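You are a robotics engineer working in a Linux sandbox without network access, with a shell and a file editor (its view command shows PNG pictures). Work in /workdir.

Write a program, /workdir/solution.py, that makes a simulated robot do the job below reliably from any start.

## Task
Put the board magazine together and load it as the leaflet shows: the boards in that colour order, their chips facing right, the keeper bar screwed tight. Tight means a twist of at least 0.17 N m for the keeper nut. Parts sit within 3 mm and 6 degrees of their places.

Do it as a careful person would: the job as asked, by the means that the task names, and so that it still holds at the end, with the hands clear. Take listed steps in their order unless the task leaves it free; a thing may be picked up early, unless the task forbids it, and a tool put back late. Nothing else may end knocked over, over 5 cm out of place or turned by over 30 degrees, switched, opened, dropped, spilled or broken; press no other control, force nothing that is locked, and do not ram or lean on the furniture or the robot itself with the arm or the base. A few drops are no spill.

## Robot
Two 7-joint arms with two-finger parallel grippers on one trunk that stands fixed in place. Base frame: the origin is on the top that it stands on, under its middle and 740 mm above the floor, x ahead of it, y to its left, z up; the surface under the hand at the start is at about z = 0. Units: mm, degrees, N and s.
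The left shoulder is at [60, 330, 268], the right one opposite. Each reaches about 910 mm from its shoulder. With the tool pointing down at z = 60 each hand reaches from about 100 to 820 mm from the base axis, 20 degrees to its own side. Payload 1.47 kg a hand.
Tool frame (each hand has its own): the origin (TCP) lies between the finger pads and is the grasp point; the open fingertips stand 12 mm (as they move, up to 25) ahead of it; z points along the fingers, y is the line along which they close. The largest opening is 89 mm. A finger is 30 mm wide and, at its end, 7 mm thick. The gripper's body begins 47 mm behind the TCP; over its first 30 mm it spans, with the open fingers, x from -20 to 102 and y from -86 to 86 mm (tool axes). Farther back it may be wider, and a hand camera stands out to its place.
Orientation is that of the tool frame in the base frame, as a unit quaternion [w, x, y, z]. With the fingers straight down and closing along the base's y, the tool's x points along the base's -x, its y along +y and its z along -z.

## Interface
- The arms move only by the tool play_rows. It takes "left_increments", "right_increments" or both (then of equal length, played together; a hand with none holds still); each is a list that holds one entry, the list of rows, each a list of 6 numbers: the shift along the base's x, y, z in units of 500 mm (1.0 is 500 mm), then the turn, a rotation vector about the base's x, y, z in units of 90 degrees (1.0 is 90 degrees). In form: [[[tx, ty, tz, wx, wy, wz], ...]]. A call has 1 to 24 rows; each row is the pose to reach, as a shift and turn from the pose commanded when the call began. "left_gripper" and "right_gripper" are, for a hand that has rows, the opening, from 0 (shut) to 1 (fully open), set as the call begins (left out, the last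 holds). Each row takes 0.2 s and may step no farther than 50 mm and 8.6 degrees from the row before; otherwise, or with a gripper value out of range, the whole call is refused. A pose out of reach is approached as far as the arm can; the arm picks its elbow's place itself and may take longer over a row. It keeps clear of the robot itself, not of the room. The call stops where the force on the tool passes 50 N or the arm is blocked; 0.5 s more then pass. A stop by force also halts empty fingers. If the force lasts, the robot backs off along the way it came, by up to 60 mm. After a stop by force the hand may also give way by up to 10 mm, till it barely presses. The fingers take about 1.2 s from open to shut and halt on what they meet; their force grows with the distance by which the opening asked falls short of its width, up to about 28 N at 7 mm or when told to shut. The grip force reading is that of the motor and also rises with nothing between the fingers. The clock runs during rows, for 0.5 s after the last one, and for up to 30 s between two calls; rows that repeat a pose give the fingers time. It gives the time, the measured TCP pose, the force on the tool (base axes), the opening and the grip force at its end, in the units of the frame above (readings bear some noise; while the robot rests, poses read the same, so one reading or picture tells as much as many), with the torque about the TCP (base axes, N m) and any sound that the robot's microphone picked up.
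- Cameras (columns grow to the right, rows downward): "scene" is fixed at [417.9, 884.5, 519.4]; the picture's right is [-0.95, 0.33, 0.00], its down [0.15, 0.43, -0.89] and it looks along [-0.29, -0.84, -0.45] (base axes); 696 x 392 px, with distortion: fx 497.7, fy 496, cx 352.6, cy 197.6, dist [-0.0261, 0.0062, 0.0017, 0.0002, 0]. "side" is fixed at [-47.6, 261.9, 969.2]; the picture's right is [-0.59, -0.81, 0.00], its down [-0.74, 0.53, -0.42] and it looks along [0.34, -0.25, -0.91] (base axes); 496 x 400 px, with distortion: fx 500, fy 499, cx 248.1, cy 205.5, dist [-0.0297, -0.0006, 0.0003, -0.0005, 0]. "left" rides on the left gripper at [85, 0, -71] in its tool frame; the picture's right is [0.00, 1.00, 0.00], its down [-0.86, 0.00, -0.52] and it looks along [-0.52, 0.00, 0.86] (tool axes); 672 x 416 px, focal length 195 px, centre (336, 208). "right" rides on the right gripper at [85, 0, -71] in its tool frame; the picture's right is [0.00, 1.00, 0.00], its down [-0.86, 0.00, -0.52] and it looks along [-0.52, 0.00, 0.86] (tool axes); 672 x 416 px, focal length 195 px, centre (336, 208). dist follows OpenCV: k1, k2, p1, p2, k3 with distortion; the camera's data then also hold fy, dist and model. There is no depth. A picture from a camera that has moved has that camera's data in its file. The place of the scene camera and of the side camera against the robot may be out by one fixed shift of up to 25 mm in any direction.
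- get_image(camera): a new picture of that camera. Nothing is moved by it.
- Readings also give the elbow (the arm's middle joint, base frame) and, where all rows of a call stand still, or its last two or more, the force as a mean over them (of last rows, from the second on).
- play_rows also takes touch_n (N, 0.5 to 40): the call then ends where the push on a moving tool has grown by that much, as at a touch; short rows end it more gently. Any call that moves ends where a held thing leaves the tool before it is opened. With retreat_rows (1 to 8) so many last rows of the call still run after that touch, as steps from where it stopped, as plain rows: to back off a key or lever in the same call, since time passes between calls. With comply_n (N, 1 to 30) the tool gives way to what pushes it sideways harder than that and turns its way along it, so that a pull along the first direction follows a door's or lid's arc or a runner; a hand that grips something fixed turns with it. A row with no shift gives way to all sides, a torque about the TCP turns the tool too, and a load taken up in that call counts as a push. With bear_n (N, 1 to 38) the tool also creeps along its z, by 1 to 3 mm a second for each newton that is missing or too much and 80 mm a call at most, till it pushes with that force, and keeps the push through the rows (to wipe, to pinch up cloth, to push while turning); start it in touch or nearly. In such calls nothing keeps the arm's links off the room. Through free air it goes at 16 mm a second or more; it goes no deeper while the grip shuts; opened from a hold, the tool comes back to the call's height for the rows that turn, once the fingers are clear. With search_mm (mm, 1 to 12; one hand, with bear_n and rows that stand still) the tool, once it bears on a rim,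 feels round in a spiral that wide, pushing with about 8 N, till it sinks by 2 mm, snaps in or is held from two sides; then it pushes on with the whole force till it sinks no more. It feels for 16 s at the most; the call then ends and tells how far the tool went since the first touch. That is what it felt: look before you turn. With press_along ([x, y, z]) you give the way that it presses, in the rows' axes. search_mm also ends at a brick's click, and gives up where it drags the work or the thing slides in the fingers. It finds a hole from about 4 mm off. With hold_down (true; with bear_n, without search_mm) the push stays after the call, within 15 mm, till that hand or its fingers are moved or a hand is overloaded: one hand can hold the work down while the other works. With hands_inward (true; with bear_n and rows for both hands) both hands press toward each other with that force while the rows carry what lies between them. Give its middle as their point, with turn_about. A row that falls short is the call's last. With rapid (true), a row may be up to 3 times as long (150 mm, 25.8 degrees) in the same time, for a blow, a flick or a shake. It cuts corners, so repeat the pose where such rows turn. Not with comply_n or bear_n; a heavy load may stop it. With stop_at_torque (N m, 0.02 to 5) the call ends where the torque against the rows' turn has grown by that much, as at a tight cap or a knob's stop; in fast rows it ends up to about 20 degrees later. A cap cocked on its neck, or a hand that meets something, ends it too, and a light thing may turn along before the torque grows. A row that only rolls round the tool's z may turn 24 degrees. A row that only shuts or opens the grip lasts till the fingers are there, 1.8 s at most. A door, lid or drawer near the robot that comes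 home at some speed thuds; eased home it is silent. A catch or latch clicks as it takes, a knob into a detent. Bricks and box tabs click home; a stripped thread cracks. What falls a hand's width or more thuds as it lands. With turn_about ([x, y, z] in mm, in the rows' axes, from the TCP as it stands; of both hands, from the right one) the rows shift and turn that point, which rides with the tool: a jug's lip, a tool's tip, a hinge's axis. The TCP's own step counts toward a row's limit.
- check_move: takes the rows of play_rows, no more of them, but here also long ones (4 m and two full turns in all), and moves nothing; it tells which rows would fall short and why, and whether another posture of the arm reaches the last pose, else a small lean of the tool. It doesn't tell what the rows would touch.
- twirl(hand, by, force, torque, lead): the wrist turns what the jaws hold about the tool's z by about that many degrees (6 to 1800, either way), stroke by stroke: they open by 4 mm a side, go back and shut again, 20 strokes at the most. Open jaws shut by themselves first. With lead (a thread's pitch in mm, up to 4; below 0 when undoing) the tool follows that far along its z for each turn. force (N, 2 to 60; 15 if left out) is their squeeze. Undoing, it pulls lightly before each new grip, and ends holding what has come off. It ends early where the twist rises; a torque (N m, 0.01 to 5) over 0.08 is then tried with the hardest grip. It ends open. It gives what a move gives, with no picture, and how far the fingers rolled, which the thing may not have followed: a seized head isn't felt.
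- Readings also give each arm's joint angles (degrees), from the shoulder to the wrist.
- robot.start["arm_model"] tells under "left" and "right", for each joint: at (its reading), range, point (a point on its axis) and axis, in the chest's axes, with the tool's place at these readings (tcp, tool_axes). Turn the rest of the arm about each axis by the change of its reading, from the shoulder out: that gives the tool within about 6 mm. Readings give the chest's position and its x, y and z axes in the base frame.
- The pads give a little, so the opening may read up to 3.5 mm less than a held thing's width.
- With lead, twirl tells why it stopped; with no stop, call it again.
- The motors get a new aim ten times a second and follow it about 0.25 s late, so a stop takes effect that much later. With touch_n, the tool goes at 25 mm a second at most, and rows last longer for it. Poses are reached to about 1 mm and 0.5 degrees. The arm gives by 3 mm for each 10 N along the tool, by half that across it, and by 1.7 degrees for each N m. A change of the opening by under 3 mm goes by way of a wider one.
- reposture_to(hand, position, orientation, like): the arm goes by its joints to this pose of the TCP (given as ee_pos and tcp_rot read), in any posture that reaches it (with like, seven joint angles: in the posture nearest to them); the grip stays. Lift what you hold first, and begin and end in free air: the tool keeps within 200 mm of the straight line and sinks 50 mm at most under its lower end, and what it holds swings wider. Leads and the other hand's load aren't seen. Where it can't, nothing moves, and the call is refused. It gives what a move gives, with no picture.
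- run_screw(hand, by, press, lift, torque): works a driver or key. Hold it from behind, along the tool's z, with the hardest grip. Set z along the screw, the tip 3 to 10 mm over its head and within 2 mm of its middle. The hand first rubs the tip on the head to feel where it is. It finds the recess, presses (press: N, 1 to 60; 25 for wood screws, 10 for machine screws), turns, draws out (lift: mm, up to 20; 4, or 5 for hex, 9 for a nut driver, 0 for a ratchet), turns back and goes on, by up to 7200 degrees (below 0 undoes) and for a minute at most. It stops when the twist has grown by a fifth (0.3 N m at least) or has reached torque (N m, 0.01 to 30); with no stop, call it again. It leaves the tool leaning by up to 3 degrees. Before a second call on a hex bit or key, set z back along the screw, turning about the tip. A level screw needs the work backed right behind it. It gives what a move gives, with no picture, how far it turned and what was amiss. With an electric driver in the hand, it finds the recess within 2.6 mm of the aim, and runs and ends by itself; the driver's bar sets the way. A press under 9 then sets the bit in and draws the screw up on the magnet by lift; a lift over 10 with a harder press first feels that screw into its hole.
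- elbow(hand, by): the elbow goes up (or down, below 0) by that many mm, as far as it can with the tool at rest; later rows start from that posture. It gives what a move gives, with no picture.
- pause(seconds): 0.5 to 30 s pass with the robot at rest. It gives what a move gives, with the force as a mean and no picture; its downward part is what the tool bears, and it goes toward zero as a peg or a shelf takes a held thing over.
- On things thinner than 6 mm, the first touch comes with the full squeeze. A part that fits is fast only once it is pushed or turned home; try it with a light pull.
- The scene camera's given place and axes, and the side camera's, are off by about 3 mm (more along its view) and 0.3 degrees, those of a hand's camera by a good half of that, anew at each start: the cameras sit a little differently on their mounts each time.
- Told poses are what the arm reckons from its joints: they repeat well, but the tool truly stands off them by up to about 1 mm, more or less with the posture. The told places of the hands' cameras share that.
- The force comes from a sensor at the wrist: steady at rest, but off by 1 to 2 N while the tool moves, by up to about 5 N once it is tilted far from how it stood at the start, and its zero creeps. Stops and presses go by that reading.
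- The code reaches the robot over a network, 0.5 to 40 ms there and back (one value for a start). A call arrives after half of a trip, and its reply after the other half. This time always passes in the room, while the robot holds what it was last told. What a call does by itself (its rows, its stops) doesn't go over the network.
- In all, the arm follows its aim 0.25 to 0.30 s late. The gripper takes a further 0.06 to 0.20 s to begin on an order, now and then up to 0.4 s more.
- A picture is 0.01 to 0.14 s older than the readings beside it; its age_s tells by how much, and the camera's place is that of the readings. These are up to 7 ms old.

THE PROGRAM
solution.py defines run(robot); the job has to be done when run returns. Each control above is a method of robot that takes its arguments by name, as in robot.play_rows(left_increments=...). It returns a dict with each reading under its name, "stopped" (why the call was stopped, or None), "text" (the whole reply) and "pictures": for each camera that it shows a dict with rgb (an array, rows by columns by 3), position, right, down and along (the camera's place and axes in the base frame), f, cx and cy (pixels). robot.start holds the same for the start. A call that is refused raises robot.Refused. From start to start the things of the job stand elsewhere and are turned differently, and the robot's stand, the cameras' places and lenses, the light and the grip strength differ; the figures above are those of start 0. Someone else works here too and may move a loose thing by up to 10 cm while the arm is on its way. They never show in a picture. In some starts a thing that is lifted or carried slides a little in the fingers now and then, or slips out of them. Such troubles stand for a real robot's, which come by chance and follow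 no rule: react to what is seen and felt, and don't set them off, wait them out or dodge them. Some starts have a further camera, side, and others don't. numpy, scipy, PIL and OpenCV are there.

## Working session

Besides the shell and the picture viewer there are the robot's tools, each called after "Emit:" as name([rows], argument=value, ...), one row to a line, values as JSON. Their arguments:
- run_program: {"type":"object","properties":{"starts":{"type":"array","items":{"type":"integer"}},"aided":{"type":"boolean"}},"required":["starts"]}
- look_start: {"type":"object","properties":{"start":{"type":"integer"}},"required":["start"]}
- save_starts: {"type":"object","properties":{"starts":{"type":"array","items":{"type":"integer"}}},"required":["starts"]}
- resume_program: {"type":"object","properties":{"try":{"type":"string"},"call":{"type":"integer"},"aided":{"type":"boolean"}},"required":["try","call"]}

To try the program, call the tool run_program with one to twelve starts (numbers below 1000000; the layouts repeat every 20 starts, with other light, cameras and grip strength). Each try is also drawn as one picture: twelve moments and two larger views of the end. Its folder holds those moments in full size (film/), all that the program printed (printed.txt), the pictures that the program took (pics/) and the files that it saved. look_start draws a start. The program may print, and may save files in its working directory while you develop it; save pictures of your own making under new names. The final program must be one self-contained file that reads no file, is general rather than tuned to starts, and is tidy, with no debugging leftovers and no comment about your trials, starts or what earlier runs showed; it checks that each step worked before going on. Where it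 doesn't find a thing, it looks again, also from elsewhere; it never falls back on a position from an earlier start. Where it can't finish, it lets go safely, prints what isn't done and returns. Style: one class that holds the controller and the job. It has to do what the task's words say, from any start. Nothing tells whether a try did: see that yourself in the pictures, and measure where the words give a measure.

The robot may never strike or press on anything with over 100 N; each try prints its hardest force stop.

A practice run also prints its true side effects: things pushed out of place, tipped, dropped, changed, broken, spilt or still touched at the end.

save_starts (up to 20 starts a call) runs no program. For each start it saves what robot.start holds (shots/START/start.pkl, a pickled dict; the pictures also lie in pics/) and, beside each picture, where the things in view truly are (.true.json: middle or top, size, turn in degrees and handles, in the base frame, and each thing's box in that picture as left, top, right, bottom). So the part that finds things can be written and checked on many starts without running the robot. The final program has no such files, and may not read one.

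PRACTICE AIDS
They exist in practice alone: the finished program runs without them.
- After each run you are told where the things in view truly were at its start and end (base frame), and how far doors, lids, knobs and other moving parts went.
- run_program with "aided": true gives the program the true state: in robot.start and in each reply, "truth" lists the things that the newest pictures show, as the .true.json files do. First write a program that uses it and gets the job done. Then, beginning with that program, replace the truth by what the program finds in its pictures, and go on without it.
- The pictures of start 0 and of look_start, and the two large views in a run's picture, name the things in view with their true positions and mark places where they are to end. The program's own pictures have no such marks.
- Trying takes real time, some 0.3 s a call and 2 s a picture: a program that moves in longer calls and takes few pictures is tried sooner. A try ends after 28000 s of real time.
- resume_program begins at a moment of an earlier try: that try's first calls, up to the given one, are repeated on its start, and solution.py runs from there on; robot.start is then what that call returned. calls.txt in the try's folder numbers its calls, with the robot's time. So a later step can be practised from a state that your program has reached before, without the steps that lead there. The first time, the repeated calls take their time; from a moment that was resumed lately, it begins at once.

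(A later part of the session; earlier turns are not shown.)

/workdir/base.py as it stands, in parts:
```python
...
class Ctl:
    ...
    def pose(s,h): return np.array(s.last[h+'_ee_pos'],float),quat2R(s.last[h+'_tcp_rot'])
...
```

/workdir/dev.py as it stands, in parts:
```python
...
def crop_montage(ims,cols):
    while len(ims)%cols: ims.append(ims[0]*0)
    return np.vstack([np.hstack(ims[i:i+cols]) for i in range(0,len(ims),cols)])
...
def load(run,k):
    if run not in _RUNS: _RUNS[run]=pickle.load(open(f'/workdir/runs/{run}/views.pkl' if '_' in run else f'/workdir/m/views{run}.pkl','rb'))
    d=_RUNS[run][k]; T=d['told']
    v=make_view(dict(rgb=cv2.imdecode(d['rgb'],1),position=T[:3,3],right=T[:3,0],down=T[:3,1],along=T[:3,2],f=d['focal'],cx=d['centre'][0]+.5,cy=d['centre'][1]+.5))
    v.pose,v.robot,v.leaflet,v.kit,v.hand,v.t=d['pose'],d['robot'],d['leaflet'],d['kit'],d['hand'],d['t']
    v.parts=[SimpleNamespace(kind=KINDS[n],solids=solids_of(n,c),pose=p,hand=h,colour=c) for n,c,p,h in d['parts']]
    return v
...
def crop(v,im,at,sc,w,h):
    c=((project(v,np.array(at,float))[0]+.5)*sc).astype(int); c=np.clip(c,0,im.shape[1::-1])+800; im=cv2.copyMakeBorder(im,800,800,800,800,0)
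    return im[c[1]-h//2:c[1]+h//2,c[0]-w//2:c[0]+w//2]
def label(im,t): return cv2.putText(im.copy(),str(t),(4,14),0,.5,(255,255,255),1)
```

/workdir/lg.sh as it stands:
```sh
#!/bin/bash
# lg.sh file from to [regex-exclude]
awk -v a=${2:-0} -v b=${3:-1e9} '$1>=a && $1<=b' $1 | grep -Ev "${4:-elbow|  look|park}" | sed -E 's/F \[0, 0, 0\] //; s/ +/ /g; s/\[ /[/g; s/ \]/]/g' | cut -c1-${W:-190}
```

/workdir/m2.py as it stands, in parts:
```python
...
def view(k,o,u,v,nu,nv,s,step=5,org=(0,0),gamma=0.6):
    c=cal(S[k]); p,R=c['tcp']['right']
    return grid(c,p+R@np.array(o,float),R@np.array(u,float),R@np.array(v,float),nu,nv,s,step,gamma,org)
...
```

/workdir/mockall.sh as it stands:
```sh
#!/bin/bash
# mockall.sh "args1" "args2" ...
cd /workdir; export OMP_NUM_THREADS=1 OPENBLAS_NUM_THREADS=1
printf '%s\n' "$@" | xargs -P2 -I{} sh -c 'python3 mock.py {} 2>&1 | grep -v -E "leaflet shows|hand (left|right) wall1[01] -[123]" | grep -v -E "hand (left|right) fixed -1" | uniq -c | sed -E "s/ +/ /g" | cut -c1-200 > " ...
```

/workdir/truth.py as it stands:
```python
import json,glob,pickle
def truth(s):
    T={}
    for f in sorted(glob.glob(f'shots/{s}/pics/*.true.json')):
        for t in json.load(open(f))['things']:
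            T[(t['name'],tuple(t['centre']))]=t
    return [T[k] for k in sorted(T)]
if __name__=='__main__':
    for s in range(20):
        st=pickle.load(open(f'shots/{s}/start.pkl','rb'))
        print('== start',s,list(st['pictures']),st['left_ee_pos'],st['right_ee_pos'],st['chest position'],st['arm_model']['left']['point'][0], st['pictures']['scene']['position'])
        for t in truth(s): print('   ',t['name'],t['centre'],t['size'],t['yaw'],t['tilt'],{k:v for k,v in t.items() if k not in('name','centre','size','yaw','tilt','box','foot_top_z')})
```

```bash
cd /workdir && cat mock.py | cut -c1-220; cat t_v.py; ls runs
```

```text
import sys,pickle,time,glob,numpy as np,cv2
from truth import truth
S=int(sys.argv[1]); SLIPS=dict(x.split(':') for x in sys.argv[2:])   # liftnumber:mode
G={'LOGNAME':f'm/log{S}.txt','VIEWNAME':f'm/views{S}.pkl'}
exec(compile(''.join(open(f).read() for f in sorted(glob.glob('src/[a-z]_*.py')))+open('debug_tail.py').read(),'_core.py','exec'),G); globals().update({k:v for k,v in G.items() if not k.startswith('__')})

import os; rng=np.random.default_rng(int(os.environ.get('SEED',S)))
NUTS={0:[(55,450),(100,-4)],1:[(34,207),(152,-248)],2:[(396,-268),(463,398)],3:[(346,349),(459,-249)],4:[(70,-218),(164,488,44)],5:[(38,-127),(135,59)],6:[(174,-312),(533,275)],7:[(79,-234),(235,512)],8:[(151,-66),(282,5
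class Mock:
    class Refused(Exception): pass
    def __init__(s):
        st=pickle.load(open(f'shots/{S}/start.pkl','rb')); s.st=st; s.t=0
        b=[t for t in truth(S) if t['name']=='keeper bar'][0]['centre']; s.K=K=shift(b[0]-88,b[1])
        lf=[t for t in truth(S) if 'leaf' in t['name']]
        L=shift(*lf[0]['centre'][:2],4)@turn(z=lf[0]['yaw']+90)@shift(x=-96.5) if lf else K@shift(215,20,4)
        plan=L@turn(y=-60)@shift(PLAN_HEIGHT,PLAN_Y)@np.diag([PLAN_SCALE,PLAN_SCALE,1,1])
        cols=dict(r='red',g='green',b='blue')
        s.decor=placed(plan,joined(solid(56,138,(0,.1),'steel'),*(placed(shift(y=q*STUD_Y),solid(12,12,(0,.3),'red',True)) for q in SIDES),*(solid(30,(y-3.5,y+3.5),(0,.2),cols[c]) for y,c in zip(GROOVES,'ggbrgbbr')),soli
        s.fixed=joined(placed(K,joined(KIT,KIT_FITTINGS)),placed(L,LEAFLET))
        P=[]
        for x,y,c in [(46,-200,'green'),(46,-280,'green'),(126,-280,'blue'),(126,-200,'red'),(126,280,'green'),(46,280,'blue'),(126,200,'blue'),(46,200,'red')]:
            P.append(part(BOARD,board_solids(c),K@shift(x,y,8)@turn(x=4)@shift(z=44)))
        for q in SIDES: P.append(part(PLATE,plate_solids(),K@shift(-36,q*225,30)@turn(z=90)))
        for q in SIDES: P.append(part(WALL,wall_solids(),K@shift(146+16.5*q,0,8)@turn(z=-90*q)@turn(x=rng.uniform(3,6))@shift(z=36)))
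        P.append(part(BAR,bar_solids(),K@shift(88,0,20)@turn(z=90)))
        for n in NUTS[S]:
            p=moved(inverse(K),(n[0],n[1],0)); on=-69<p[0]<181 and abs(p[1])<360
            T=shift(n[0],n[1],18 if on else 10)
            if len(n)>2: T=shift(n[0],n[1],11.4)@turn(z=rng.uniform(0,360))@turn(x=45)
            P.append(part(NUT,nut_solids(),T))
        s.P=P; s.arm={h:arm_model(st,h) for h in HANDS}; s.j={h:np.array(st[h+'_joint angles']) for h in HANDS}
        s.cmd={h:forward(s.arm[h],s.j[h])[0] for h in HANDS}; s.op={h:88.8 for h in HANDS}; s.hold={h:None for h in HANDS}
        s.mount={h:twist(rng.normal(size=6)*[1,1.2,2,.12,.12,.12]) for h in HANDS}; s.lifts=0; s.slip=None; s.said=set()
        s.start={**st,**s.read()}
    def tool(s,h): return forward(s.arm[h],s.j[h])[0]
    def read(s,stop=None):
        r={'t':s.t,'stopped':stop,'text':''}
        for h in HANDS:
            T=s.tool(h); q=Rotation.from_matrix(T[:3,:3]).as_quat()
            r.update({h+'_ee_pos':T[:3,3].round(1),h+'_tcp_rot':np.roll(q,1).round(3),h+'_opening':round(s.op[h],1),h+'_joint angles':s.j[h].round(1),h+'_contact_force':[0,0,0]})
        return r
    def body(s,h): return joined(placed(s.tool(h),hand_solids(s.op[h])),arm_solids(s.arm[h],s.j[h])[2:][::-1])
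    def stand(s): return joined(STAND,*(arm_solids(s.arm[h],s.j[h])[:2] for h in HANDS))
    def say(s,*a):
        if a[:3] not in s.said: s.said.add(a[:3]); print('  MOCK',round(s.t),*a); G['_log']('MOCK',*a)
    def collide(s,h):
        held=s.hold[h] and s.hold[h][0]
        B=s.body(h)
        for nm,o in [('fixed',s.fixed),('other',s.body(OTHER[h]))]+[(p.kind.name+str(i),placed(p.pose,p.solids)) for i,p in enumerate(s.P) if p is not held]:
            c=clearance(B,o,1)
            if c<-1: s.say('hand',h,nm,round(c,1),s.tool(h)[:3,3]-s.K[:3,3])
        if clearance(B[:-1],s.stand(),1)<-1: s.say('hand',h,'stand')
    def play_rows(s,**k):
        h='left' if 'left_increments' in k else 'right'; rows=np.array(k[h+'_increments'][0])*[500,500,500,90,90,90]
        assert 1<=len(rows)<=24
        poses=[stepped(s.cmd[h],r) for r in rows]
        for a,b in zip([s.cmd[h]]+poses,poses):
            d=step_between(a,b)
            if length(d[:3])>50 or length(d[3:])>8.6: raise s.Refused(f'step {d}')
        if h+'_gripper' in k: assert 0<=k[h+'_gripper']<=1; s.setgrip(h,k[h+'_gripper']*88.8)
        if 'bear_n' in k: s.say('bear',h,s.t); poses=[]
        stop=None
        for n,T in enumerate(poses):
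            s.t+=.2; s.cmd[h]=T
            j=follow(s.arm[h],stepped(T,rng.normal(size=6)*[.3,.3,.3,.1,.1,.1]*(n==len(poses)-1)),s.j[h],15,limit=0)
            if j is None: s.say('unreachable',h,s.t,T[:3,3],s.j[h]); s.cmd[h]=s.tool(h); break
            s.j[h]=j
            if s.hold[h]:
                p=s.hold[h][0]; p.pose=s.tool(h)@s.hold[h][1]
                if s.slip and p.pose[2,3]>p.source[2,3]+40: s.drop(h,p)
                if not s.hold[h]: stop='the held thing left the tool'; s.cmd[h]=s.tool(h); break
            s.collide(h)
            if 'touch_n' in k and s.hold[h] and p.kind is NUT and p.pose[2,3]<141.3 and abs(abs((inverse(s.K)@p.pose)[1,3])-STUD_Y)<2 and p.pose[2,3]>130: stop='touch'; s.cmd[h]=s.tool(h); break
        s.t+=.5
        return s.read(stop)
    def drop(s,h,p):
        mode=s.slip; s.slip=None
        if mode=='slide': s.hold[h]=(p,s.hold[h][1]@shift(2,0,-6)@turn(y=5)); return
        if mode=='swing': s.hold[h]=(p,shift(z=18)@turn(y=25*np.sign(s.hold[h][1][0,3]))@shift(z=-18)@s.hold[h][1]); return
        s.hold[h]=None; s.op[h]=0
        if mode=='back': p.pose=p.source; return
        if mode in('rim','up'): p.pose=shift(*p.source[:2,3]+(10,10),p.source[2,3]+(2 if mode=='rim' else -6))@turn(z=rng.uniform(0,360))@turn(x=90 if mode=='rim' else 180); return
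        others=joined(s.fixed,s.stand(),*(placed(q.pose,q.solids) for q in s.P if q is not p))
        while True:
            R=turn(z=rng.uniform(0,360))@turn(x=0 if p.kind in (BAR,NUT) else rng.choice([90,-90]))
            xy=p.pose[:2,3]+rng.normal(size=2)*70
            for z in np.arange(60,0,-.5):
                if clearance(placed(shift(*xy,z)@R,p.solids),others,1)<0: break
            if z<30: p.pose=shift(*xy,z+.5)@R; break
        s.say('dropped',p.kind.name,s.t,untwist(inverse(s.K)@p.pose))
    def setgrip(s,h,mm):
        T=s.tool(h)
        if s.hold[h]:
            if mm>s.op[h]:
                p=s.hold[h][0]; s.hold[h]=None; s.op[h]=mm
                if s.hold[OTHER[h]] and s.hold[OTHER[h]][0] is p: return
                L=inverse(s.K)@p.pose; z={'wall':50,'end plate':64,'board':72,'keeper bar':121,'keeper nut':141}[p.kind.name]
                G['_log']('MOCK released',p.kind.name,untwist(L))
                if abs(L[1,3])>150:
                    z={'wall':44,'end plate':30,'board':52,'keeper bar':20,'keeper nut':30}[p.kind.name]
                    if p.kind is NUT:
                        le=lean_of(L); to=0 if le<30 else 45 if le<70 else 90 if le<110 else 180; ax=unit(np.cross(Z,L[:3,2])); z={0:30,45:31.4,90:32,180:24}[to]
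                        p.pose=stepped(p.pose,np.r_[0,0,0,ax*(to-le)])
                p.pose=shift(z=z-L[2,3])@p.pose
            return
        if mm<s.op[h]:
            probe=placed(T,solid(15,s.op[h]/2,(-10,fingertip(s.op[h]*.8)))) 
            for p in s.P:
                if clearance(probe,placed(p.pose,p.solids),1)<0 and mm<1:
                    H=inverse(T)@steadied(p)
                    if p.kind.thin and abs(H[1,1])>.9: H[1,3]=(1.5*H[1,1] if p.kind is WALL else 0)
                    if p.kind is NUT: w=24; H[1,3]=0
                    else:
                        ax=np.abs(H[1,:3]).argmax(); w={0:2*p.kind.half[0],2:2*p.kind.half[2],1:{'wall':7,'end plate':4,'board':7,'keeper bar':23}[p.kind.name]}[ax]
                    s.hold[h]=(p,H); s.op[h]=w; p.source=p.pose; p.pose=T@H; s.lifts+=1; s.slip=SLIPS.get(str(s.lifts)); G['_log']('MOCK gripped',p.kind.name,H[:3,3],s.lifts); return
        s.op[h]=mm
    def reposture_to(s,hand,position,orientation,like):
        s.j[hand]=follow(s.arm[hand],s.tool(hand),like,limit=0); s.cmd[hand]=s.tool(hand); s.t+=2.5; return s.read()
    def twirl(s,hand,**k):
        T=s.tool(hand); p=min((p for p in s.P if p.kind is NUT),key=lambda p:length((p.pose-T)[:3,3]))
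        G['_log']('MOCK twirl',(inverse(T)@p.pose)[:3,3]); p.pose=shift(*p.pose[:2,3],135); s.t+=165
        return s.read('the twist at the wrist rose to the torque asked for')
    def get_image(s,camera):
        told=s.tool(camera)@CAMERA; v=SimpleNamespace(pose=told@s.mount[camera],focal=195.,centre=np.array([335.5,207.5]))
        R=joined(s.stand(),*map(s.body,HANDS)); R['paint']='paper'
        sizes=length(R['box'][:,:3,:3],axis=1); R['paint'][np.sort(sizes,1)[:,1]<17]='black'
        scene=joined(s.fixed,s.decor,R,*(placed(p.pose,p.solids) for p in s.P))
        rr,cc=np.mgrid[:416,:672]; rays=rays_through(v,np.column_stack([cc.ravel(),rr.ravel()])).reshape(416,672,3)
        depth=np.full((416,672),np.inf); im=np.zeros((416,672,3),np.float32)+PAINT['room']
        for i in range(len(scene)):
            px,d=project(v,moved(scene['box'][i],EDGES[False][:,:2].reshape(-1,3)))
            if d.max()<1: continue
            lo,hi=np.clip([px.min(0),px.max(0)+2],0,(672,416)).astype(int)
            sl=np.s_[lo[1]:hi[1],lo[0]:hi[0]]; r=rays[sl]
            if not r.size: continue
            t=cast(v.pose[:3,3],r.reshape(-1,3),scene[i:i+1])[0].reshape(r.shape[:2])
            m=t<depth[sl]; depth[sl][m]=t[m]; im[sl][m]=PAINT[scene['paint'][i]]
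        im=cv2.GaussianBlur(im,(0,0),.7)+rng.normal(size=im.shape)*2
        return {'pictures':{camera:dict(rgb=np.clip(im,0,255).astype(np.uint8),position=told[:3,3],right=told[:3,0],down=told[:3,1],along=told[:3,2],f=195.,cx=336.,cy=208.)}}
m=Mock(); t=time.time(); G['run'](m); print(S,'sim',round(m.t),'real',round(time.time()-t),'pictures',len(G['_VIEWS']))
from dev import *
run=sys.argv[1]; i=int(sys.argv[2]); sc=int(sys.argv[3]); ims=[]
for k in map(int,sys.argv[4:]):
    v=load(run,k); p=v.parts[i]; pose=p.pose
    for kk in range(k+1,k+4):
        if pose is None: pose=load(run,kk).parts[i].pose
    im=draw(v,placed(pose,p.solids),things(v,i),sc,4); ims.append(label(crop(v,im,pose[:3,3],sc,480,360),f'{k} {v.hand}'))
cv2.imwrite('v/a.png',crop_montage(ims,3))
002_start0
003_start0
004_start0
005_start0
006_start0
007_start0
008_start0
009_start0
010_start0
011_start1
011_start2
011_start3
011_start4
012_start0
013_start20
013_start25
013_start30
013_start35
014_start20
014_start25
015_start41
015_start44
015_start47
015_start48
015_start51
015_start56
016_start60
016_start62
016_start64
016_start66
016_start69
016_start72
016_start74
016_start75
```

```bash
cd /workdir && time ./mockall.sh 0 '9 4:back 7:flat' && tail -n 15 m/out_0.txt m/out_9_4_back_7_flat.txt
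```

```text
==> m/out_0.txt <==
 1 MOCK 625 hand left other -1.3 [ 17.7 113.3 172.7]
 1 the magazine is built, loaded and screwed tight
 1 0 sim 1097 real 157 pictures 124

==> m/out_9_4_back_7_flat.txt <==
 1 the end plate slipped out; trying again
 1 MOCK 312 dropped board 312.49999999999363 [ 85.1 -479.4 7. 89.5 -10.6 -10.6]
 1 the board slipped out; trying again
 16 the right hand has no free way; trying again
 1 the magazine is built, loaded and screwed tight
 1 9 sim 1215 real 397 pictures 138
real	6m38.337s
user	9m6.507s
sys	0m2.257s
```

```bash
cd /workdir && W=260 ./lg.sh m/log9.txt 310 420 "elbow|  look" | head -70; W=200 ./lg.sh m/log0.txt 615 630 "xxx" | head -20
```

```text
 310.1 60 r play_ {'touch_n': 6} [125.8 -280.3 101.6] op 25.0 [34, -12, -5, 153, -2, 39, 30] 
 310.1 60 MOCK gripped board [-0.1 0. 48.7] 7
 310.8 60 r play_ [126.1 -280.8 101.5] op 7 [34, -11, -5, 152, -2, 39, 30] 
 312.1 60 MOCK dropped board 312.49999999999363 [85.1 -479.4 7. 89.5 -10.6 -10.6]
 313.7 60 r play_ [126. -281. 168.5] op 12.0 [34, -20, -5, 147, -2, 53, 31] 
 313.7 60 !! call the board slipped out
 313.7 60 LOCATE board11
 316.2 60 r play_ [126.4 -280.9 230.4] op 88.8 [39, -25, -9, 140, -4, 64, 3] 
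 321.1 61 r play_ [126. -281. 229.6] op 88.8 [18, -25, 10, 140, 5, 64, 115] 
 321.8 61 r play_ [126.2 -280.6 230.1] op 88.8 [18, -25, 10, 140, 4, 64, 115] 
 326.7 62 r play_ [125.7 -281.4 229.9] op 88.8 [41, -25, -11, 140, -5, 64, -8] 
 330.2 62 r play_ [126.5 -281.1 230.3] op 88.8 [56, -27, -23, 140, -11, 65, -81] 
 332.7 62 r repos [126.5 -281.1 230.3] op 88.8 [29, -24, 0, 140, 0, 64, -91] 
 332.7 66 likeliest 3 14 [85.1 -479.5 7.2 89.3 -10.3 -11.1] lean 90 0.99 3712
 332.7 66 likeliest 3 14 [85.1 -479.4 7.3 89.4 -10.4 -11.] lean 90 0.99 3712
 332.7 67 edges 3 2 [335 145 421 51] [84.9 -479.8 7.9 14.7 121.6 118.9] lean 91 0.98
 337.6 67 r play_ [140.3 -427. 120.3] op 88.8 [10, -6, -4, 141, -2, 63, -28] 
 340.3 67 r play_ [118.1 -480.2 79.5] op 88.8 [4, 2, -9, 141, -2, 62, -4] 
 344.6 67 r play_ [118.8 -479.6 78.8] op 88.8 [5, 2, -10, 141, -2, 62, 87] 
 349.5 68 r play_ [118.9 -479.6 79.6] op 88.8 [4, 2, -8, 141, -2, 63, -41] 
 353.2 68 r play_ [118.3 -480.3 79.4] op 88.8 [3, 1, -8, 142, -2, 62, -124] 
 353.2 71 likeliest 3 6 [85.2 -479.3 6.6 89.7 -10.6 -10.6] lean 90 1.0 18317
 353.2 71 likeliest 3 6 [85.2 -479.7 6.7 13.9 121.1 119.6] lean 91 0.89 18188
 353.2 72 edges 3 0 [529 71 528 78] [85.2 -479.3 6.6 89.7 -10.6 -10.6] lean 90 1.0
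 353.2 72 locate gave None [85.2 -479.3 6.6 89.7 -10.6 -10.6]
 353.2 72 take board11 right cost 41.8 op 88.8 w 72 tip [0. -6. 0.] z [0. 0. -10.] x [2.3 9.7 0.]
 356.1 72 r play_ [84.9 -479.2 78.1] op 88.8 [-3, -26, -4, 170, -2, 36, -82] 
 356.1 73 likeliest 1 1 [84.7 -479.3 6.7 89.5 -10.7 -10.5] lean 90 1.0 7491
 357.8 73 r play_ [84.8 -478.6 36.8] op 88.8 [-3, -15, -4, 171, -3, 24, -81] 
 359.9 73 r play_ {'touch_n': 6} [84.7 -478.5 18.1] op 88.8 [-2, -9, -4, 171, -2, 18, -82] 
 359.9 73 MOCK gripped board [-1.1 0.4 10.2] 8
 360.6 73 r play_ [84.3 -479.4 18.8] op 72.0 [-3, -10, -4, 171, -2, 18, -82] 
 361.9 73 HAND_OVER board11
 375.9 76 l play_ [169.2 -12.4 394.8] op 70.0 [-15, -21, 18, 120, 53, 90, 76] 
 378.4 76 l repos [169.2 -12.4 394.8] op 70.0 [8, -20, 0, 121, 48, 84, 80] 
 378.4 77 fit register 1 0.0 moved [0. 0. 0. 0. 0. 0.] at [0. 0. 0. 0. 0. 0.]
 378.4 77 fit register 1 0.0 moved [0. 0. 0. 0. 0. 0.] at [0. 0. 0. 0. 0. 0.]
 378.4 78 fit register 1 0.0 moved [0. 0. 0. 0. 0. 0.] at [0. 0. 0. 0. 0. 0.]
 378.4 79 edges 2 0 [488 125 332 189] [146.2 -141.7 331. 0.2 -0.1 178.4] lean 0 0.98
 378.4 79 take board11 left cost 8.2 op 25 w 7 tip [0. 0. 25.] z [-0. 0. -10.] x [10. -0.3 -0.]
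 383.1 79 l play_ [146.1 -141.9 440.8] op 25.0 [28, 5, 22, 76, -2, 100, 48] 
 385.6 79 l repos [146.1 -141.9 440.8] op 25.0 [48, 5, 0, 76, 0, 100, 46] 
 385.6 80 likeliest 1 1 [145.3 -142.5 330.9 -0.1 0.6 -180.] lean 0 0.99 254
 387.3 80 l play_ [145.4 -143.1 398.7] op 25.0 [48, 2, 0, 87, 0, 92, 48] 
 389.4 80 l play_ {'touch_n': 6} [145. -142.8 380.6] op 25.0 [48, 1, 0, 91, 0, 89, 48] 
 389.4 80 MOCK gripped board [0.7 0. 49.7] 9
 390.1 80 l play_ [145.1 -143.4 380.3] op 7 [48, 1, 0, 91, 0, 89, 48] 
 390.8 80 r play_ [147. -152.3 330.8] op 88.0 [13, -16, -2, 150, 98, 82, 46] 
 392.7 80 hand_over gave None [145.3 -143.1 330.9 -0.1 0.6 -180.]
 404.0 81 r play_ [22.5 -95.3 194.5] op 70.0 [22, -25, 25, 156, 80, 47, 68] 
 406.5 81 r repos [22.5 -95.3 194.5] op 70.0 [50, -23, 0, 156, 73, 36, 71] 
 406.5 82 fit <genexpr> 2 0.99 moved [-0.5 -0.1 -0.4 0.2 -0. -0.] at [-0.4 33.5 154.7 0.2 0. -0.5]
 406.5 82 fit <genexpr> 2 0.99 moved [-0.5 -0.1 -0.5 0.2 -0. -0.] at [-0.4 33.6 154.7 0.2 0. -0.5]
 407.6 83 fit <genexpr> 2 0.99 moved [0.2 0.1 -0.1 0.1 0.3 -0.] at [-0.1 33.1 140.1 -0.1 0.2 -0.2]
 407.6 83 fit <genexpr> 2 0.99 moved [0.2 0.1 -0.1 0.1 0.3 0.] at [-0.1 33.1 140.1 -0.1 0.2 -0.2]
 408.5 83 lower drop 10 hold change [-0.6 -0. -0.1 0.2 0.4 -0.]
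 413.4 83 l play_ {'touch_n': 5} [1. 33. 141.5] op 7 [70, -44, -26, 166, -21, 57, -118] 
 415.1 83 l play_ {'touch_n': 5} [0.6 33.2 131.5] op 7 [69, -43, -26, 167, -22, 55, -118] 
 415.1 83 lowered True [0.4 -0. 9.7 -0.1 -0.1 -0.]
 415.1 83 MOCK released board [0.5 32.9 81.8 0.1 -0.2 -0.3]
 415.8 83 l play_ [-0. 33.3 132.] op 13.0 [69, -44, -26, 167, -22, 55, -118] 
 417.5 84 fit inspect 2 0.99 moved [0.5 0.1 0.1 0.1 -0.4 0.1] at [0.5 33. 72.1 0.1 -0.4 -0.2]
 417.5 84 HOME board11 [0. 0. 0.] 0.0
 417.5 84 INSTALL board10 green goal [0. 54.9 72. 0. 0. -0.3]
 417.5 84 take board10 right cost 3.5 op 25 w 7 tip [0. 0. 25.] z [0. 0.7 -10.] x [10. 0. 0.]
 619.0 117 r play_ [115.8 -14.3 214.4] op 70.0 [36, 12, 2, 114, 54, 68, 60] 
 619.9 117 r play_ [116.2 -14.8 214.4] op 70.0 [36, 12, 2, 114, 54, 69, 60] 
 619.9 117 look 102 l True [105.1 61.3 211.1] kit [234.49 120.31 -0.17 0.06 -0.05 0.12]
 619.9 118 look 103 r True [188.2 -98.9 195.] kit [233.93 119.9 0.34 -0.09 0.03 0.03]
 619.9 118 fit <genexpr> 2 0.98 moved [-0.1 -0.2 -0. 0.5 0.1 -0.] at [-0.2 123. 171.8 0.1 -0.7 -120.2]
 619.9 118 fit <genexpr> 2 0.98 moved [-0.1 -0.2 -0. 0.6 0.1 -0.] at [-0.3 123. 171.8 0.2 -0.8 -120.2]
 619.9 119 edges 2 17 [119 86 88 31 8 6 34 12 23 28 17 18 -9 1 3 28 37 119] [-0.1 122.8 171.8 0. -0.4 -120.2] lean 0 0.98
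 621.0 119 look 104 l True [106.5 62.4 195.] kit [234.42 120.26 -0.11 0.05 -0.06 0.1]
 621.0 120 look 105 r True [188.2 -98.9 194.9] kit [233.92 119.88 0.33 -0.1 0.02 0.03]
 621.0 120 fit <genexpr> 2 0.98 moved [-0.1 -0.8 -0.3 -0.1 -0.2 -0.] at [-0.1 123.7 156.3 -0.4 0.1 -119.8]
 621.0 120 fit <genexpr> 2 0.97 moved [-0.1 -0.9 -0.4 -0.2 -0.3 -0.] at [-0.2 123.8 156.3 -0.5 0.2 -119.8]
 621.0 121 edges 2 0 [115 92 93 33 2 -1 30 9 28 25 24 24 -2 2 -8 28 31 110] [-0.3 123.8 156.3 -0.7 0.1 -119.8] lean 1 0.98
 621.9 121 lower drop 0 hold change [-0.1 -0.6 -0. -0.1 -0.3 -0.1]
 623.8 121 l play_ {'touch_n': 5} [11.2 117. 159.7] op 24 [-23, -31, 48, 148, 15, 85, -20] touch 
 623.8 121 lowered True [0. 0.2 -1.4 0.2 -0.1 -0.1]
 623.8 121 MOCK released keeper nut [0.5 123.5 139.9 0.4 0.2 -120.3]
 624.5 121 l play_ [11.2 117. 159.4] op 30.0 [-23, -31, 48, 148, 15, 85, -20] 
 624.5 121 MOCK hand left other -1.3 [17.7 113.3 172.7]
 626.0 122 look 106 l True [132.5 46.6 230.] kit [234.54 120.15 0.02 0.04 -0.05 0.13]
 626.0 122 look 107 r True [188.2 -98.9 194.9] kit [233.92 119.86 0.37 -0.1 0.03 0.03]
```

```bash
cd /workdir && grep -n -B12 -A3 "no free way" m/log9.txt | sed -E 's/ +/ /g' | cut -c1-250 | head -60; grep -c noroute m/log9.txt; grep -E "noroute|take " m/log9.txt | sed -E 's/ +/ /g' | cut -c1-200| tail -12
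```

```text
541- 721.9 124 r repos [-113.1 32.3 109.3] F [0, 0, 0] op 88.8 [84, 4, 1, 145, 19, 7, -84] 
542- 721.9 125 look 114 r True [-189.5 41.1 193.8] kit [233.83 120.54 -0.38 -0.09 -0.12 0.15]
543- 721.9 127 likeliest 3 7 [-112.9 79.1 9.7 -0.7 2.9 -69.7] lean 3 1.0 1035
544- 721.9 127 likeliest 3 7 [-112.9 79.2 9.6 4.6 -3.2 12. ] lean 6 1.0 1031
545- 721.9 128 likeliest 3 18 [-112.9 79.1 9.8 0. -0. -1.1] lean 0 1.0 1036
546- 721.9 128 likeliest 3 18 [-112.9 78.8 10.8 44.9 -0. -0.1] lean 45 0.82 978
547- 721.9 128 locate gave None [-112.9 79.1 9.8 0. -0. -1.1]
548- 721.9 134 take nut13 right cost 4.1 op 42 w 24 tip [ 0. 0. -7.] z [ 0. 0. -10.] x [-5.2 -8.6 -0. ]
549- 721.9 134 park left
550- 721.9 138 noroute right from [-112.4 32.1 109.4] to [-112.9 79.1 87.7] [ 84. 4. 1. 145. 19. 7. -84.] room 30 piece 21 vs robot [-192.3 145.2 267.9] 11.7 | [ 84. 22. -0. 113. -0. 45. -155.] room -33.8 piece 17 vs robot [-192.3 145.2 267.9] -11.3 
551- 721.9 138 park left
552- 721.9 142 noroute right from [-112.4 32.1 109.4] to [-112.9 79.1 87.7] [ 84. 4. 1. 145. 19. 7. -84.] room 30 piece 21 vs robot [-192.3 145.2 267.9] 11.7 | [ 84. 22. -0. 113. -0. 45. -155.] room -33.8 piece 17 vs robot [-192.3 145.2 267.9] -11.3 
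553: 721.9 142 !! travel the right hand has no free way
554- 721.9 146 take nut13 right cost 5.1 op 42 w 24 tip [ 0. 0. -7.] z [ 0. 0. -10.] x [-5.2 -8.6 -0. ]
555- 721.9 146 park left
556- 721.9 150 noroute right from [-112.4 32.1 109.4] to [-112.9 79.1 87.7] [ 84. 4. 1. 145. 19. 7. -84.] room 30 piece 21 vs robot [-192.3 145.2 267.9] 11.7 | [ 84. 22. -0. 113. -0. 45. -155.] room -33.8 piece 17 vs robot [-192.3 145.2 267.9] -11.3 
557- 721.9 150 park left
558- 721.9 155 noroute right from [-112.4 32.1 109.4] to [-112.9 79.1 87.7] [ 84. 4. 1. 145. 19. 7. -84.] room 30 piece 21 vs robot [-192.3 145.2 267.9] 11.7 | [ 84. 22. -0. 113. -0. 45. -155.] room -33.8 piece 17 vs robot [-192.3 145.2 267.9] -11.3 
559: 721.9 155 !! travel the right hand has no free way
560- 721.9 159 take nut13 right cost 6.4 op 42 w 24 tip [ 0. 0. -7.] z [ 0. 0. -10.] x [-10. 0.2 -0. ]
561- 721.9 159 park left
562- 721.9 164 noroute right from [-112.4 32.1 109.4] to [-112.9 79.1 87.7] [ 84. 4. 1. 145. 19. 7. -84.] room 30 piece 21 vs robot [-192.3 145.2 267.9] 11.7 | [ 84. 22. -0. 113. -0. 45. -95.] room -5.1 piece 17 vs robot [-192.3 145.2 267.9] -1.7 |
563- 721.9 164 park left
564- 721.9 169 noroute right from [-112.4 32.1 109.4] to [-112.9 79.1 87.7] [ 84. 4. 1. 145. 19. 7. -84.] room 30 piece 21 vs robot [-192.3 145.2 267.9] 11.7 | [ 84. 22. -0. 113. -0. 45. -95.] room -5.1 piece 17 vs robot [-192.3 145.2 267.9] -1.7 |
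565: 721.9 169 !! travel the right hand has no free way
566- 721.9 174 take nut13 right cost 7.7 op 42 w 24 tip [ 0. 0. -7.] z [ 0. 0. -10.] x [5.2 8.6 0. ]
567- 721.9 174 park left
568- 721.9 178 noroute right from [-112.4 32.1 109.4] to [-112.9 79.1 87.7] [ 84. 4. 1. 145. 19. 7. -84.] room 30 piece 21 vs robot [-192.3 145.2 267.9] 11.7 | [ 84. 22. -0. 113. -0. 45. 25.] room -33.8 piece 17 vs robot [-192.3 145.2 267.9] -11.3 |
569- 721.9 178 park left
570- 721.9 183 noroute right from [-112.4 32.1 109.4] to [-112.9 79.1 87.7] [ 84. 4. 1. 145. 19. 7. -84.] room 30 piece 21 vs robot [-192.3 145.2 267.9] 11.7 | [ 84. 22. -0. 113. -0. 45. 25.] room -33.8 piece 17 vs robot [-192.3 145.2 267.9] -11.3 |
571: 721.9 183 !! travel the right hand has no free way
572- 721.9 188 take nut13 right cost 8.3 op 42 w 24 tip [ 0. 0. -7.] z [ 0. 0. -10.] x [-9.7 -2.4 -0. ]
573- 721.9 188 park left
574- 721.9 193 noroute right from [-112.4 32.1 109.4] to [-112.9 79.1 87.7] [ 84. 4. 1. 145. 19. 7. -84.] room 30 piece 21 vs robot [-192.3 145.2 267.9] 11.7 | [ 84. 22. -0. 113. -0. 45. -110.] room -28.0 piece 17 vs robot [-192.3 145.2 267.9] -9.3 |
575- 721.9 193 park left
576- 721.9 197 noroute right from [-112.4 32.1 109.4] to [-112.9 79.1 87.7] [ 84. 4. 1. 145. 19. 7. -84.] room 30 piece 21 vs robot [-192.3 145.2 267.9] 11.7 | [ 84. 22. -0. 113. -0. 45. -110.] room -28.0 piece 17 vs robot [-192.3 145.2 267.9] -9.3 |
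577: 721.9 197 !! travel the right hand has no free way
578- 721.9 202 take nut13 right cost 9.0 op 42 w 24 tip [ 0. 0. -1.5] z [ 0. 0. -10.] x [-9.6 2.8 -0. ]
579- 721.9 202 park left
580- 721.9 207 noroute right from [-112.4 32.1 109.4] to [-112.9 79.1 93.2] [ 84. 4. 1. 145. 19. 7. -84.] room 30 piece 21 vs robot [-192.3 145.2 267.9] 11.7 | [ 84. 22. -0. 112. -0. 46. -80.] room -11.5 piece 20 vs robot [-192.3 145.2 267.9] -3.8 |
581- 721.9 207 park left
582- 721.9 213 noroute right from [-112.4 32.1 109.4] to [-112.9 79.1 93.2] [ 84. 4. 1. 145. 19. 7. -84.] room 30 piece 21 vs robot [-192.3 145.2 267.9] 11.7 | [ 84. 22. -0. 112. -0. 46. -80.] room -11.5 piece 20 vs robot [-192.3 145.2 267.9] -3.8 |
583: 721.9 213 !! travel the right hand has no free way
584- 721.9 215 take nut13 right cost 7.6 op 42 w 24 tip [ 0. 0. -4.] z [ 0. 0. -10.] x [-5.2 -8.6 -0. ]
585- 721.9 215 park left
586- 721.9 220 noroute right from [-112.4 32.1 109.4] to [-112.9 79.1 90.7] [ 84. 4. 1. 145. 19. 7. -84.] room 30 piece 21 vs robot [-192.3 145.2 267.9] 11.7 | [ 84. 22. -0. 112. -0. 46. -155.] room -39.2 piece 17 vs robot [-192.3 145.2 267.9] -13.1 
587- 721.9 220 park left
588- 721.9 224 noroute right from [-112.4 32.1 109.4] to [-112.9 79.1 90.7] [ 84. 4. 1. 145. 19. 7. -84.] room 30 piece 21 vs robot [-192.3 145.2 267.9] 11.7 | [ 84. 22. -0. 112. -0. 46. -155.] room -39.2 piece 17 vs robot [-192.3 145.2 267.9] -13.1 
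589: 721.9 224 !! travel the right hand has no free way
590- 721.9 226 take nut13 right cost 7.3 op 42 w 24 tip [-2. -7.5 -6.1] z [ 0.7 2.5 -9.7] x [2.7 9.3 2.6]
591- 721.9 226 park left
592- 721.9 232 noroute right from [-112.4 32.1 109.4] to [-121.1 50.5 85.7] [ 84. 4. 1. 145. 19. 7. -84.] room 30 piece 21 vs robot [-192.3 145.2 267.9] 11.7 | [ 85. 12. -0. 134. -8. 20. 17.] room -2.8 piece 17 vs robot [-192.3 145.2 267.9] -0.9 |
593- 721.9 232 park left
594- 721.9 239 noroute right from [-112.4 32.1 109.4] to [-121.1 50.5 85.7] [ 84. 4. 1. 145. 19. 7. -84.] room 30 piece 21 vs robot [-192.3 145.2 267.9] 11.7 | [ 85. 12. -0. 134. -8. 20. 17.] room -2.8 piece 17 vs robot [-192.3 145.2 267.9] -0.9 |
595: 721.9 239 !! travel the right hand has no free way
596- 721.9 243 take nut13 right cost 10.4 op 42 w 24 tip [ 0. 0. -4.] z [ 0. 0. -10.] x [-9.6 2.8 -0. ]
597- 721.9 243 park left
598- 721.9 249 noroute right from [-112.4 32.1 109.4] to [-112.9 79.1 90.7] [ 84. 4. 1. 145. 19. 7. -84.] room 30 piece 21 vs robot [-192.3 145.2 267.9] 11.7 | [ 84. 22. -0. 112. -0. 46. -80.] room -4.1 piece 20 vs robot [-192.3 145.2 267.9] -1.4 |
599- 721.9 249 park left
600- 721.9 255 noroute right from [-112.4 32.1 109.4] to [-112.9 79.1 90.7] [ 84. 4. 1. 145. 19. 7. -84.] room 30 piece 21 vs robot [-192.3 145.2 267.9] 11.7 | [ 84. 22. -0. 112. -0. 46. -80.] room -4.1 piece 20 vs robot [-192.3 145.2 267.9] -1.4 |
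32
 721.9 308 noroute right from [-112.4 32.1 109.4] to [-120.3 66.9 86.9] [ 84. 4. 1. 145. 19. 7. -84.] room 30 piece 21 vs robot [-192.3 145.2 267.9] 11.7 | [ 86. 15. -1. 129. -16. 24. -140.] room -28.
 721.9 312 take nut13 right cost 11.5 op 42 w 24 tip [ 0. 0. -1.5] z [ 0. 0. -10.] x [-5.2 -8.6 -0. ]
 721.9 317 noroute right from [-112.4 32.1 109.4] to [-112.9 79.1 93.2] [ 84. 4. 1. 145. 19. 7. -84.] room 30 piece 21 vs robot [-192.3 145.2 267.9] 11.7 | [ 84. 22. -0. 112. -0. 46. -155.] room -43.5
 721.9 323 noroute right from [-112.4 32.1 109.4] to [-112.9 79.1 93.2] [ 84. 4. 1. 145. 19. 7. -84.] room 30 piece 21 vs robot [-192.3 145.2 267.9] 11.7 | [ 84. 22. -0. 112. -0. 46. -155.] room -43.5
 721.9 324 take nut13 right cost 7.7 op 42 w 24 tip [ 0. 0. -7.] z [ 0. 0. -10.] x [5.2 8.6 0. ]
 721.9 329 noroute right from [-112.4 32.1 109.4] to [-112.9 79.1 87.7] [ 84. 4. 1. 145. 19. 7. -84.] room 30 piece 21 vs robot [-192.3 145.2 267.9] 11.7 | [ 84. 22. -0. 113. -0. 45. 25.] room -33.8 p
 721.9 334 noroute right from [-112.4 32.1 109.4] to [-112.9 79.1 87.7] [ 84. 4. 1. 145. 19. 7. -84.] room 30 piece 21 vs robot [-192.3 145.2 267.9] 11.7 | [ 84. 22. -0. 113. -0. 45. 25.] room -33.8 p
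 721.9 337 take nut13 right cost 10.4 op 42 w 24 tip [-2. -7.5 -6.1] z [ 0.7 2.5 -9.7] x [2.7 9.3 2.6]
 721.9 344 noroute right from [-112.4 32.1 109.4] to [-121.1 50.5 85.7] [ 84. 4. 1. 145. 19. 7. -84.] room 30 piece 21 vs robot [-192.3 145.2 267.9] 11.7 | [ 85. 12. -0. 134. -8. 20. 17.] room -2.8 pi
 721.9 351 noroute right from [-112.4 32.1 109.4] to [-121.1 50.5 85.7] [ 84. 4. 1. 145. 19. 7. -84.] room 30 piece 21 vs robot [-192.3 145.2 267.9] 11.7 | [ 85. 12. -0. 134. -8. 20. 17.] room -2.8 pi
 721.9 354 take nut13 right cost 13.0 op 42 w 24 tip [-0. -7.7 -3.6] z [ 0.1 2.6 -9.7] x [0.2 9.7 2.6]
 980.8 381 take nut14 left cost 3.3 op 42 w 24 tip [ 0. 0. -7.] z [ 0. 0. -10.] x [-5.2 8.5 -0. ]
```

```bash
cd /workdir && grep -nE "slipped|LOCATE|locate gave|HAND_OVER|hand_over gave" runs/016_*/log.txt | sed -E 's/ +/ /g' | cut -c1-150 | grep -v nut; W=200 ./lg.sh runs/016_start60/log.txt 0 2000 "xxx" | grep -A75 "board slipped" | grep -E "look|likel|take|HAND|LOC|locate|HOME|fit" | head -50
```

```text
runs/016_start60/log.txt:78: 136.8 21 !! call the wall slipped out
runs/016_start60/log.txt:79: 136.8 21 LOCATE wall1
runs/016_start60/log.txt:83: 137.8 22 LOCATE wall1
runs/016_start60/log.txt:101: 173.5 35 locate gave None [161.5 -0. 44. 2.4 -2.4 -90. ]
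runs/016_start60/log.txt:364: 596.5 69 !! call the board slipped out
runs/016_start60/log.txt:365: 596.5 69 LOCATE board6
runs/016_start60/log.txt:392: 652.9 81 locate gave None [ 25.7 247.5 27.7 89.2 -1.1 -0.8]
runs/016_start60/log.txt:401: 672.5 84 HAND_OVER board6
runs/016_start60/log.txt:419: 701.4 90 hand_over gave None [147.5 -96.2 329.5 0.6 -27.5 175.9]
runs/016_start60/log.txt:545: 892.3 110 locate gave None [-178.9 330.3 9.6 3.9 4.5 152.7]
runs/016_start60/log.txt:566: 949.6 132 locate gave None [-148.3 335.5 9.3 -19.8 0.9 -151.3]
runs/016_start60/log.txt:631: 1213.4 151 locate gave None [-135.2 -124. 9.6 14.1 10.9 29.9]
runs/016_start62/log.txt:413: 640.4 67 LOCATE bar12
runs/016_start62/log.txt:427: 672.1 71 locate gave None [ 78.6 1.7 20. -5.4 5.8 -90.9]
runs/016_start62/log.txt:468: 735.3 79 locate gave None [230.3 328.2 11.7 -2.1 2.6 1.9]
runs/016_start62/log.txt:533: 1004.4 91 locate gave None [ 163.2 -338.4 14.9 -165.6 69.5 -1.4]
runs/016_start62/log.txt:556: 1044.3 97 locate gave None [ 162.6 -338.1 15.7 -165.2 61. 11.5]
runs/016_start62/log.txt:579: 1085.8 102 locate gave None [ 158.5 -337.8 17. 6.8 -7.6 85.6]
runs/016_start64/log.txt:437: 664.7 72 locate gave None [-69.9 370. 10.8 -28.9 -12.1 -16.9]
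runs/016_start64/log.txt:471: 732.8 85 locate gave None [ 59.5 471.3 12. -18.5 -4.9 -74.8]
runs/016_start64/log.txt:494: 784.1 98 locate gave None [ 55.9 463.9 10.7 -11.3 -2. -40.5]
runs/016_start64/log.txt:554: 1048.2 115 locate gave None [-165.6 -338.3 9.6 -3.2 -5.4 43.4]
runs/016_start66/log.txt:371: 583.4 59 !! call the board slipped out
runs/016_start66/log.txt:372: 583.4 59 LOCATE board5
runs/016_start66/log.txt:384: 611.1 66 locate gave None [ 0.1 -55.2 71.6 0.4 -0.1 -0.5]
runs/016_start66/log.txt:433: 692.1 71 LOCATE bar12
runs/016_start66/log.txt:449: 733.4 75 locate gave None [81. -0.5 19.8 0.9 0.8 90. ]
runs/016_start66/log.txt:478: 800.2 80 LOCATE bar12
runs/016_start66/log.txt:491: 831.0 84 locate gave None [ 61.1 -470. 3.7 -0.3 -4.2 179.6]
runs/016_start66/log.txt:531: 885.8 92 locate gave None [250.9 255.3 12.7 -2.7 -9.6 -15.3]
runs/016_start66/log.txt:595: 1149.9 102 locate gave None [-110.5 -332.2 9.7 0.5 -7.6 110.1]
runs/016_start66/log.txt:622: 1226.1 125 locate gave None [ 5.7 -163.4 18.8 8.4 0.5 -36.1]
runs/016_start66/log.txt:669: 1310.2 134 locate gave None [ 1.9 -110.2 136.6 -21. -22.8 -40.8]
runs/016_start69/log.txt:135: 211.4 32 !! call the end plate slipped out
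runs/016_start69/log.txt:136: 211.4 32 LOCATE plate3
runs/016_start69/log.txt:140: 212.4 32 LOCATE plate3
runs/016_start69/log.txt:160: 247.7 37 locate gave None [ -36. -225. 30. 0. 0. 90.]
runs/016_start69/log.txt:478: 711.5 81 locate gave None [-113.3 79.9 8. -2.6 2.8 -52.1]
runs/016_start69/log.txt:544: 996.1 113 locate gave None [ -58.1 -354.7 17.2 10.4 5.1 160.2]
runs/016_start72/log.txt:450: 683.9 88 locate gave None [-53.7 394.6 12.2 -4.6 -7.5 -34.3]
runs/016_start72/log.txt:517: 968.2 113 locate gave None [ -16.1 -348.8 17.1 -0.6 12.3 81.2]
runs/016_start74/log.txt:195: 315.4 38 !! call the board slipped out
runs/016_start74/log.txt:196: 315.4 38 LOCATE board11
runs/016_start74/log.txt:199: 320.5 38 LOCATE board11
runs/016_start74/log.txt:234: 402.4 51 locate gave None [ 124.1 -182.6 22.9 -104.3 0.9 -0.5]
runs/016_start74/log.txt:244: 424.7 52 HAND_OVER board11
runs/016_start74/log.txt:250: 465.0 190 hand_over gave None [ 60.4 -483.7 8.8 -75.5 0.2 0. ]
runs/016_start74/log.txt:251: 465.0 190 LOCATE board11
runs/016_start74/log.txt:268: 491.2 195 locate gave None [ 58.9 -483.5 2. -87.4 0.8 0.8]
runs/016_start74/log.txt:279: 513.3 196 HAND_OVER board11
runs/016_start74/log.txt:299: 547.9 204 HAND_OVER board11
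runs/016_start74/log.txt:317: 588.8 210 hand_over gave None [ 145.9 -141.1 330.5 -31.3 -29.7 6.8]
runs/016_start74/log.txt:576: 985.8 245 locate gave None [ 8.5 343.3 16.9 -4.4 33.8 19.1]
runs/016_start74/log.txt:646: 1260.4 260 locate gave None [ -79.8 -364.1 10.7 -3.6 -8.1 141.6]
runs/016_start75/log.txt:442: 645.3 73 locate gave None [174.3 161.1 16.9 4.5 -4. 81.3]
runs/016_start75/log.txt:500: 894.9 84 locate gave None [ 86.6 -370.2 10.5 4.2 56.9 -162. ]
 596.5 69 LOCATE board6
 603.9 70 look 75 l True [143.3 15.1 342.7] kit [232.89 120.11 0.69 -0.11 0.06 0.05]
 610.4 70 look 76 l True [67.5 -61.2 206.2] kit [233.03 118.6 0.57 -0.06 -0.03 0.12]
 618.0 71 look 77 l True [-3.8 13.6 341.9] kit [232.86 120.02 0.24 -0.11 -0.1 0.06]
 618.0 76 likeliest 3 14 [25.7 247.3 26.9 89.8 -1.4 -0.6] lean 90 0.94 1149
 618.0 76 likeliest 3 14 [25.7 248. 26.3 89.6 -1. -1.] lean 90 0.92 1153
 635.4 76 fit register 1 0.61 moved [0.8 -0.6 0.5 -0. 0. -0.1] at [0.8 -0.6 0.5 -0. 0. -0.1]
 635.4 76 look 78 l True [199.4 247.2 203.] kit [233.65 119.4 0.51 -0.04 0.03 -0.02]
 641.7 77 look 79 l True [125.4 162.2 239.3] kit [232.96 119.49 -0.12 -0.08 -0.18 0.04]
 652.9 77 look 80 l True [57.3 289.6 269.8] kit [233.21 119.86 0.81 -0.18 -0.12 0.1]
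 652.9 81 likeliest 3 10 [25.7 247.5 27.7 89.2 -1.1 -0.8] lean 89 0.92 5580
 652.9 81 likeliest 3 10 [25.7 247.1 27.7 1.1 128.5 125.1] lean 92 0.92 5576
 652.9 81 locate gave None [25.7 247.5 27.7 89.2 -1.1 -0.8]
 652.9 83 take board6 left cost 47.0 op 88.8 w 72 tip [0. -3. 0.] z [-0. -2.7 -9.6] x [0.2 9.6 -2.7]
 664.6 83 look 81 l True [27.1 370.2 145.2] kit [233.27 119.84 0.37 -0.15 -0.09 0.06]
 664.6 84 likeliest 1 1 [25.9 247.4 27.2 90.1 -1.1 -0.8] lean 90 0.9 5987
 672.5 84 HAND_OVER board6
 684.2 86 fit register 1 0.0 moved [0. 0. 0. 0. 0. 0.] at [0. 0. 0. 0. 0. 0.]
 684.2 86 fit register 1 0.0 moved [0. 0. 0. 0. 0. 0.] at [0. 0. 0. 0. 0. 0.]
 684.2 88 fit register 1 0.0 moved [0. 0. 0. 0. 0. 0.] at [0. 0. 0. 0. 0. 0.]
 684.2 88 look 82 l False [147.3 -14.9 243.8] kit [233.27 119.84 0.37 -0.15 -0.09 0.06]
 684.2 88 look 83 r True [188.8 -331.3 380.] kit [234.48 121.4 -0.23 -0.03 -0.04 0.15]
 684.2 89 likeliest 2 4 [147.3 -103.6 328.9 -1.3 28. -176.9] lean 18 0.36 -9298
 684.2 89 likeliest 2 4 [146.3 -101. 329.7 -162. -0.9 1.2] lean 162 0.38 -9562
 684.2 90 take board6 right cost 4.5 op 25 w 7 tip [0. 0. 25.] z [-0.2 3.1 -9.5] x [10. 0.2 -0.1]
 692.3 90 look 84 r True [236.6 -155. 498.9] kit [234.2 120.16 -0.45 0.05 -0.17 0.24]
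 692.3 90 likeliest 1 1 [147.4 -96.5 329.2 0.6 -27.6 175.8] lean 18 0.6 138
 715.4 91 look 85 l True [40.4 202.6 179.2] kit [233.38 120.07 0.57 -0.02 0. -0.02]
 715.4 92 look 86 r True [-84.9 -34.4 273.1] kit [234.17 121.08 -0.11 0.09 -0.15 0.2]
 715.4 92 fit <genexpr> 2 0.87 moved [0.2 -0. 2.4 -0. 0.5 0.1] at [0.3 -34. 156.6 0.1 0.4 -0.1]
 715.4 92 fit <genexpr> 2 0.87 moved [0.2 -0. 2.3 -0. 0.5 0.1] at [0.3 -34. 156.6 0.1 0.4 -0.1]
 718.2 92 look 87 l True [40.3 202.6 179.3] kit [233.39 120.19 0.55 -0.02 0.02 -0.02]
 718.2 92 look 88 r True [-86. -32.3 255.8] kit [234.25 121. -0.39 0.07 -0.14 0.21]
 718.2 93 fit <genexpr> 2 0.87 moved [-0. 0. -0.6 -0.1 0.1 0.] at [0.2 -32. 139.8 0.1 0.1 -0.1]
 718.2 93 fit <genexpr> 2 0.87 moved [-0. 0. -0.6 -0.1 0.2 0.] at [0.2 -32. 139.8 0.1 0.1 -0.1]
 729.9 93 look 89 l True [40.3 202.6 179.3] kit [233.39 120.18 0.56 -0.02 0.02 -0.03]
 729.9 93 look 90 r True [-86.4 -34. 260.4] kit [234.1 121.09 -0.29 0.07 -0.16 0.22]
 729.9 93 fit inspect 2 0.64 moved [0.9 1.5 -2. -0.2 -0.3 0.] at [0.9 -31.5 70. -0.2 -0.3 -0.1]
 729.9 93 HOME board6 [0. 0. 0.] 0.0
```

```bash
cd /workdir && cat > t_raw.py <<'E'
from dev import *
# t_raw.py RUN part scale view... : crops without outline
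run=sys.argv[1]; i=int(sys.argv[2]); sc=float(sys.argv[3]); ims=[]
for k in map(int,sys.argv[4:]):
    v=load(run,k); p=v.parts[i]; pose=p.pose
    for kk in range(k+1,k+4):
        if pose is None: pose=load(run,kk).parts[i].pose
    if len(sys.argv) and 'NEXT' in __import__('os').environ: pose=load(run,int(__import__('os').environ['NEXT'])).parts[i].pose
    im=cv2.resize(np.clip(255*(v.rgb[:,:,::-1]/255)**.7,0,255).astype(np.uint8),None,fx=sc,fy=sc,interpolation=cv2.INTER_CUBIC)
    ims.append(label(crop(v,im,pose[:3,3],sc,480,360),f'{k} {v.hand}'))
cv2.imwrite('v/a.png',crop_montage(ims,3))
E
NEXT=81 python3 t_raw.py 016_start60 6 3 78 79 80 && cp v/a.png v/b.png && python3 t_raw.py 016_start60 6 2 82 83 84 85 86 88 && python3 -c "
import cv2,numpy as np
cv2.imwrite('v/a.png',np.vstack([cv2.imread('v/b.png'),cv2.imread('v/a.png')]))"
```

```text
(no output)
```

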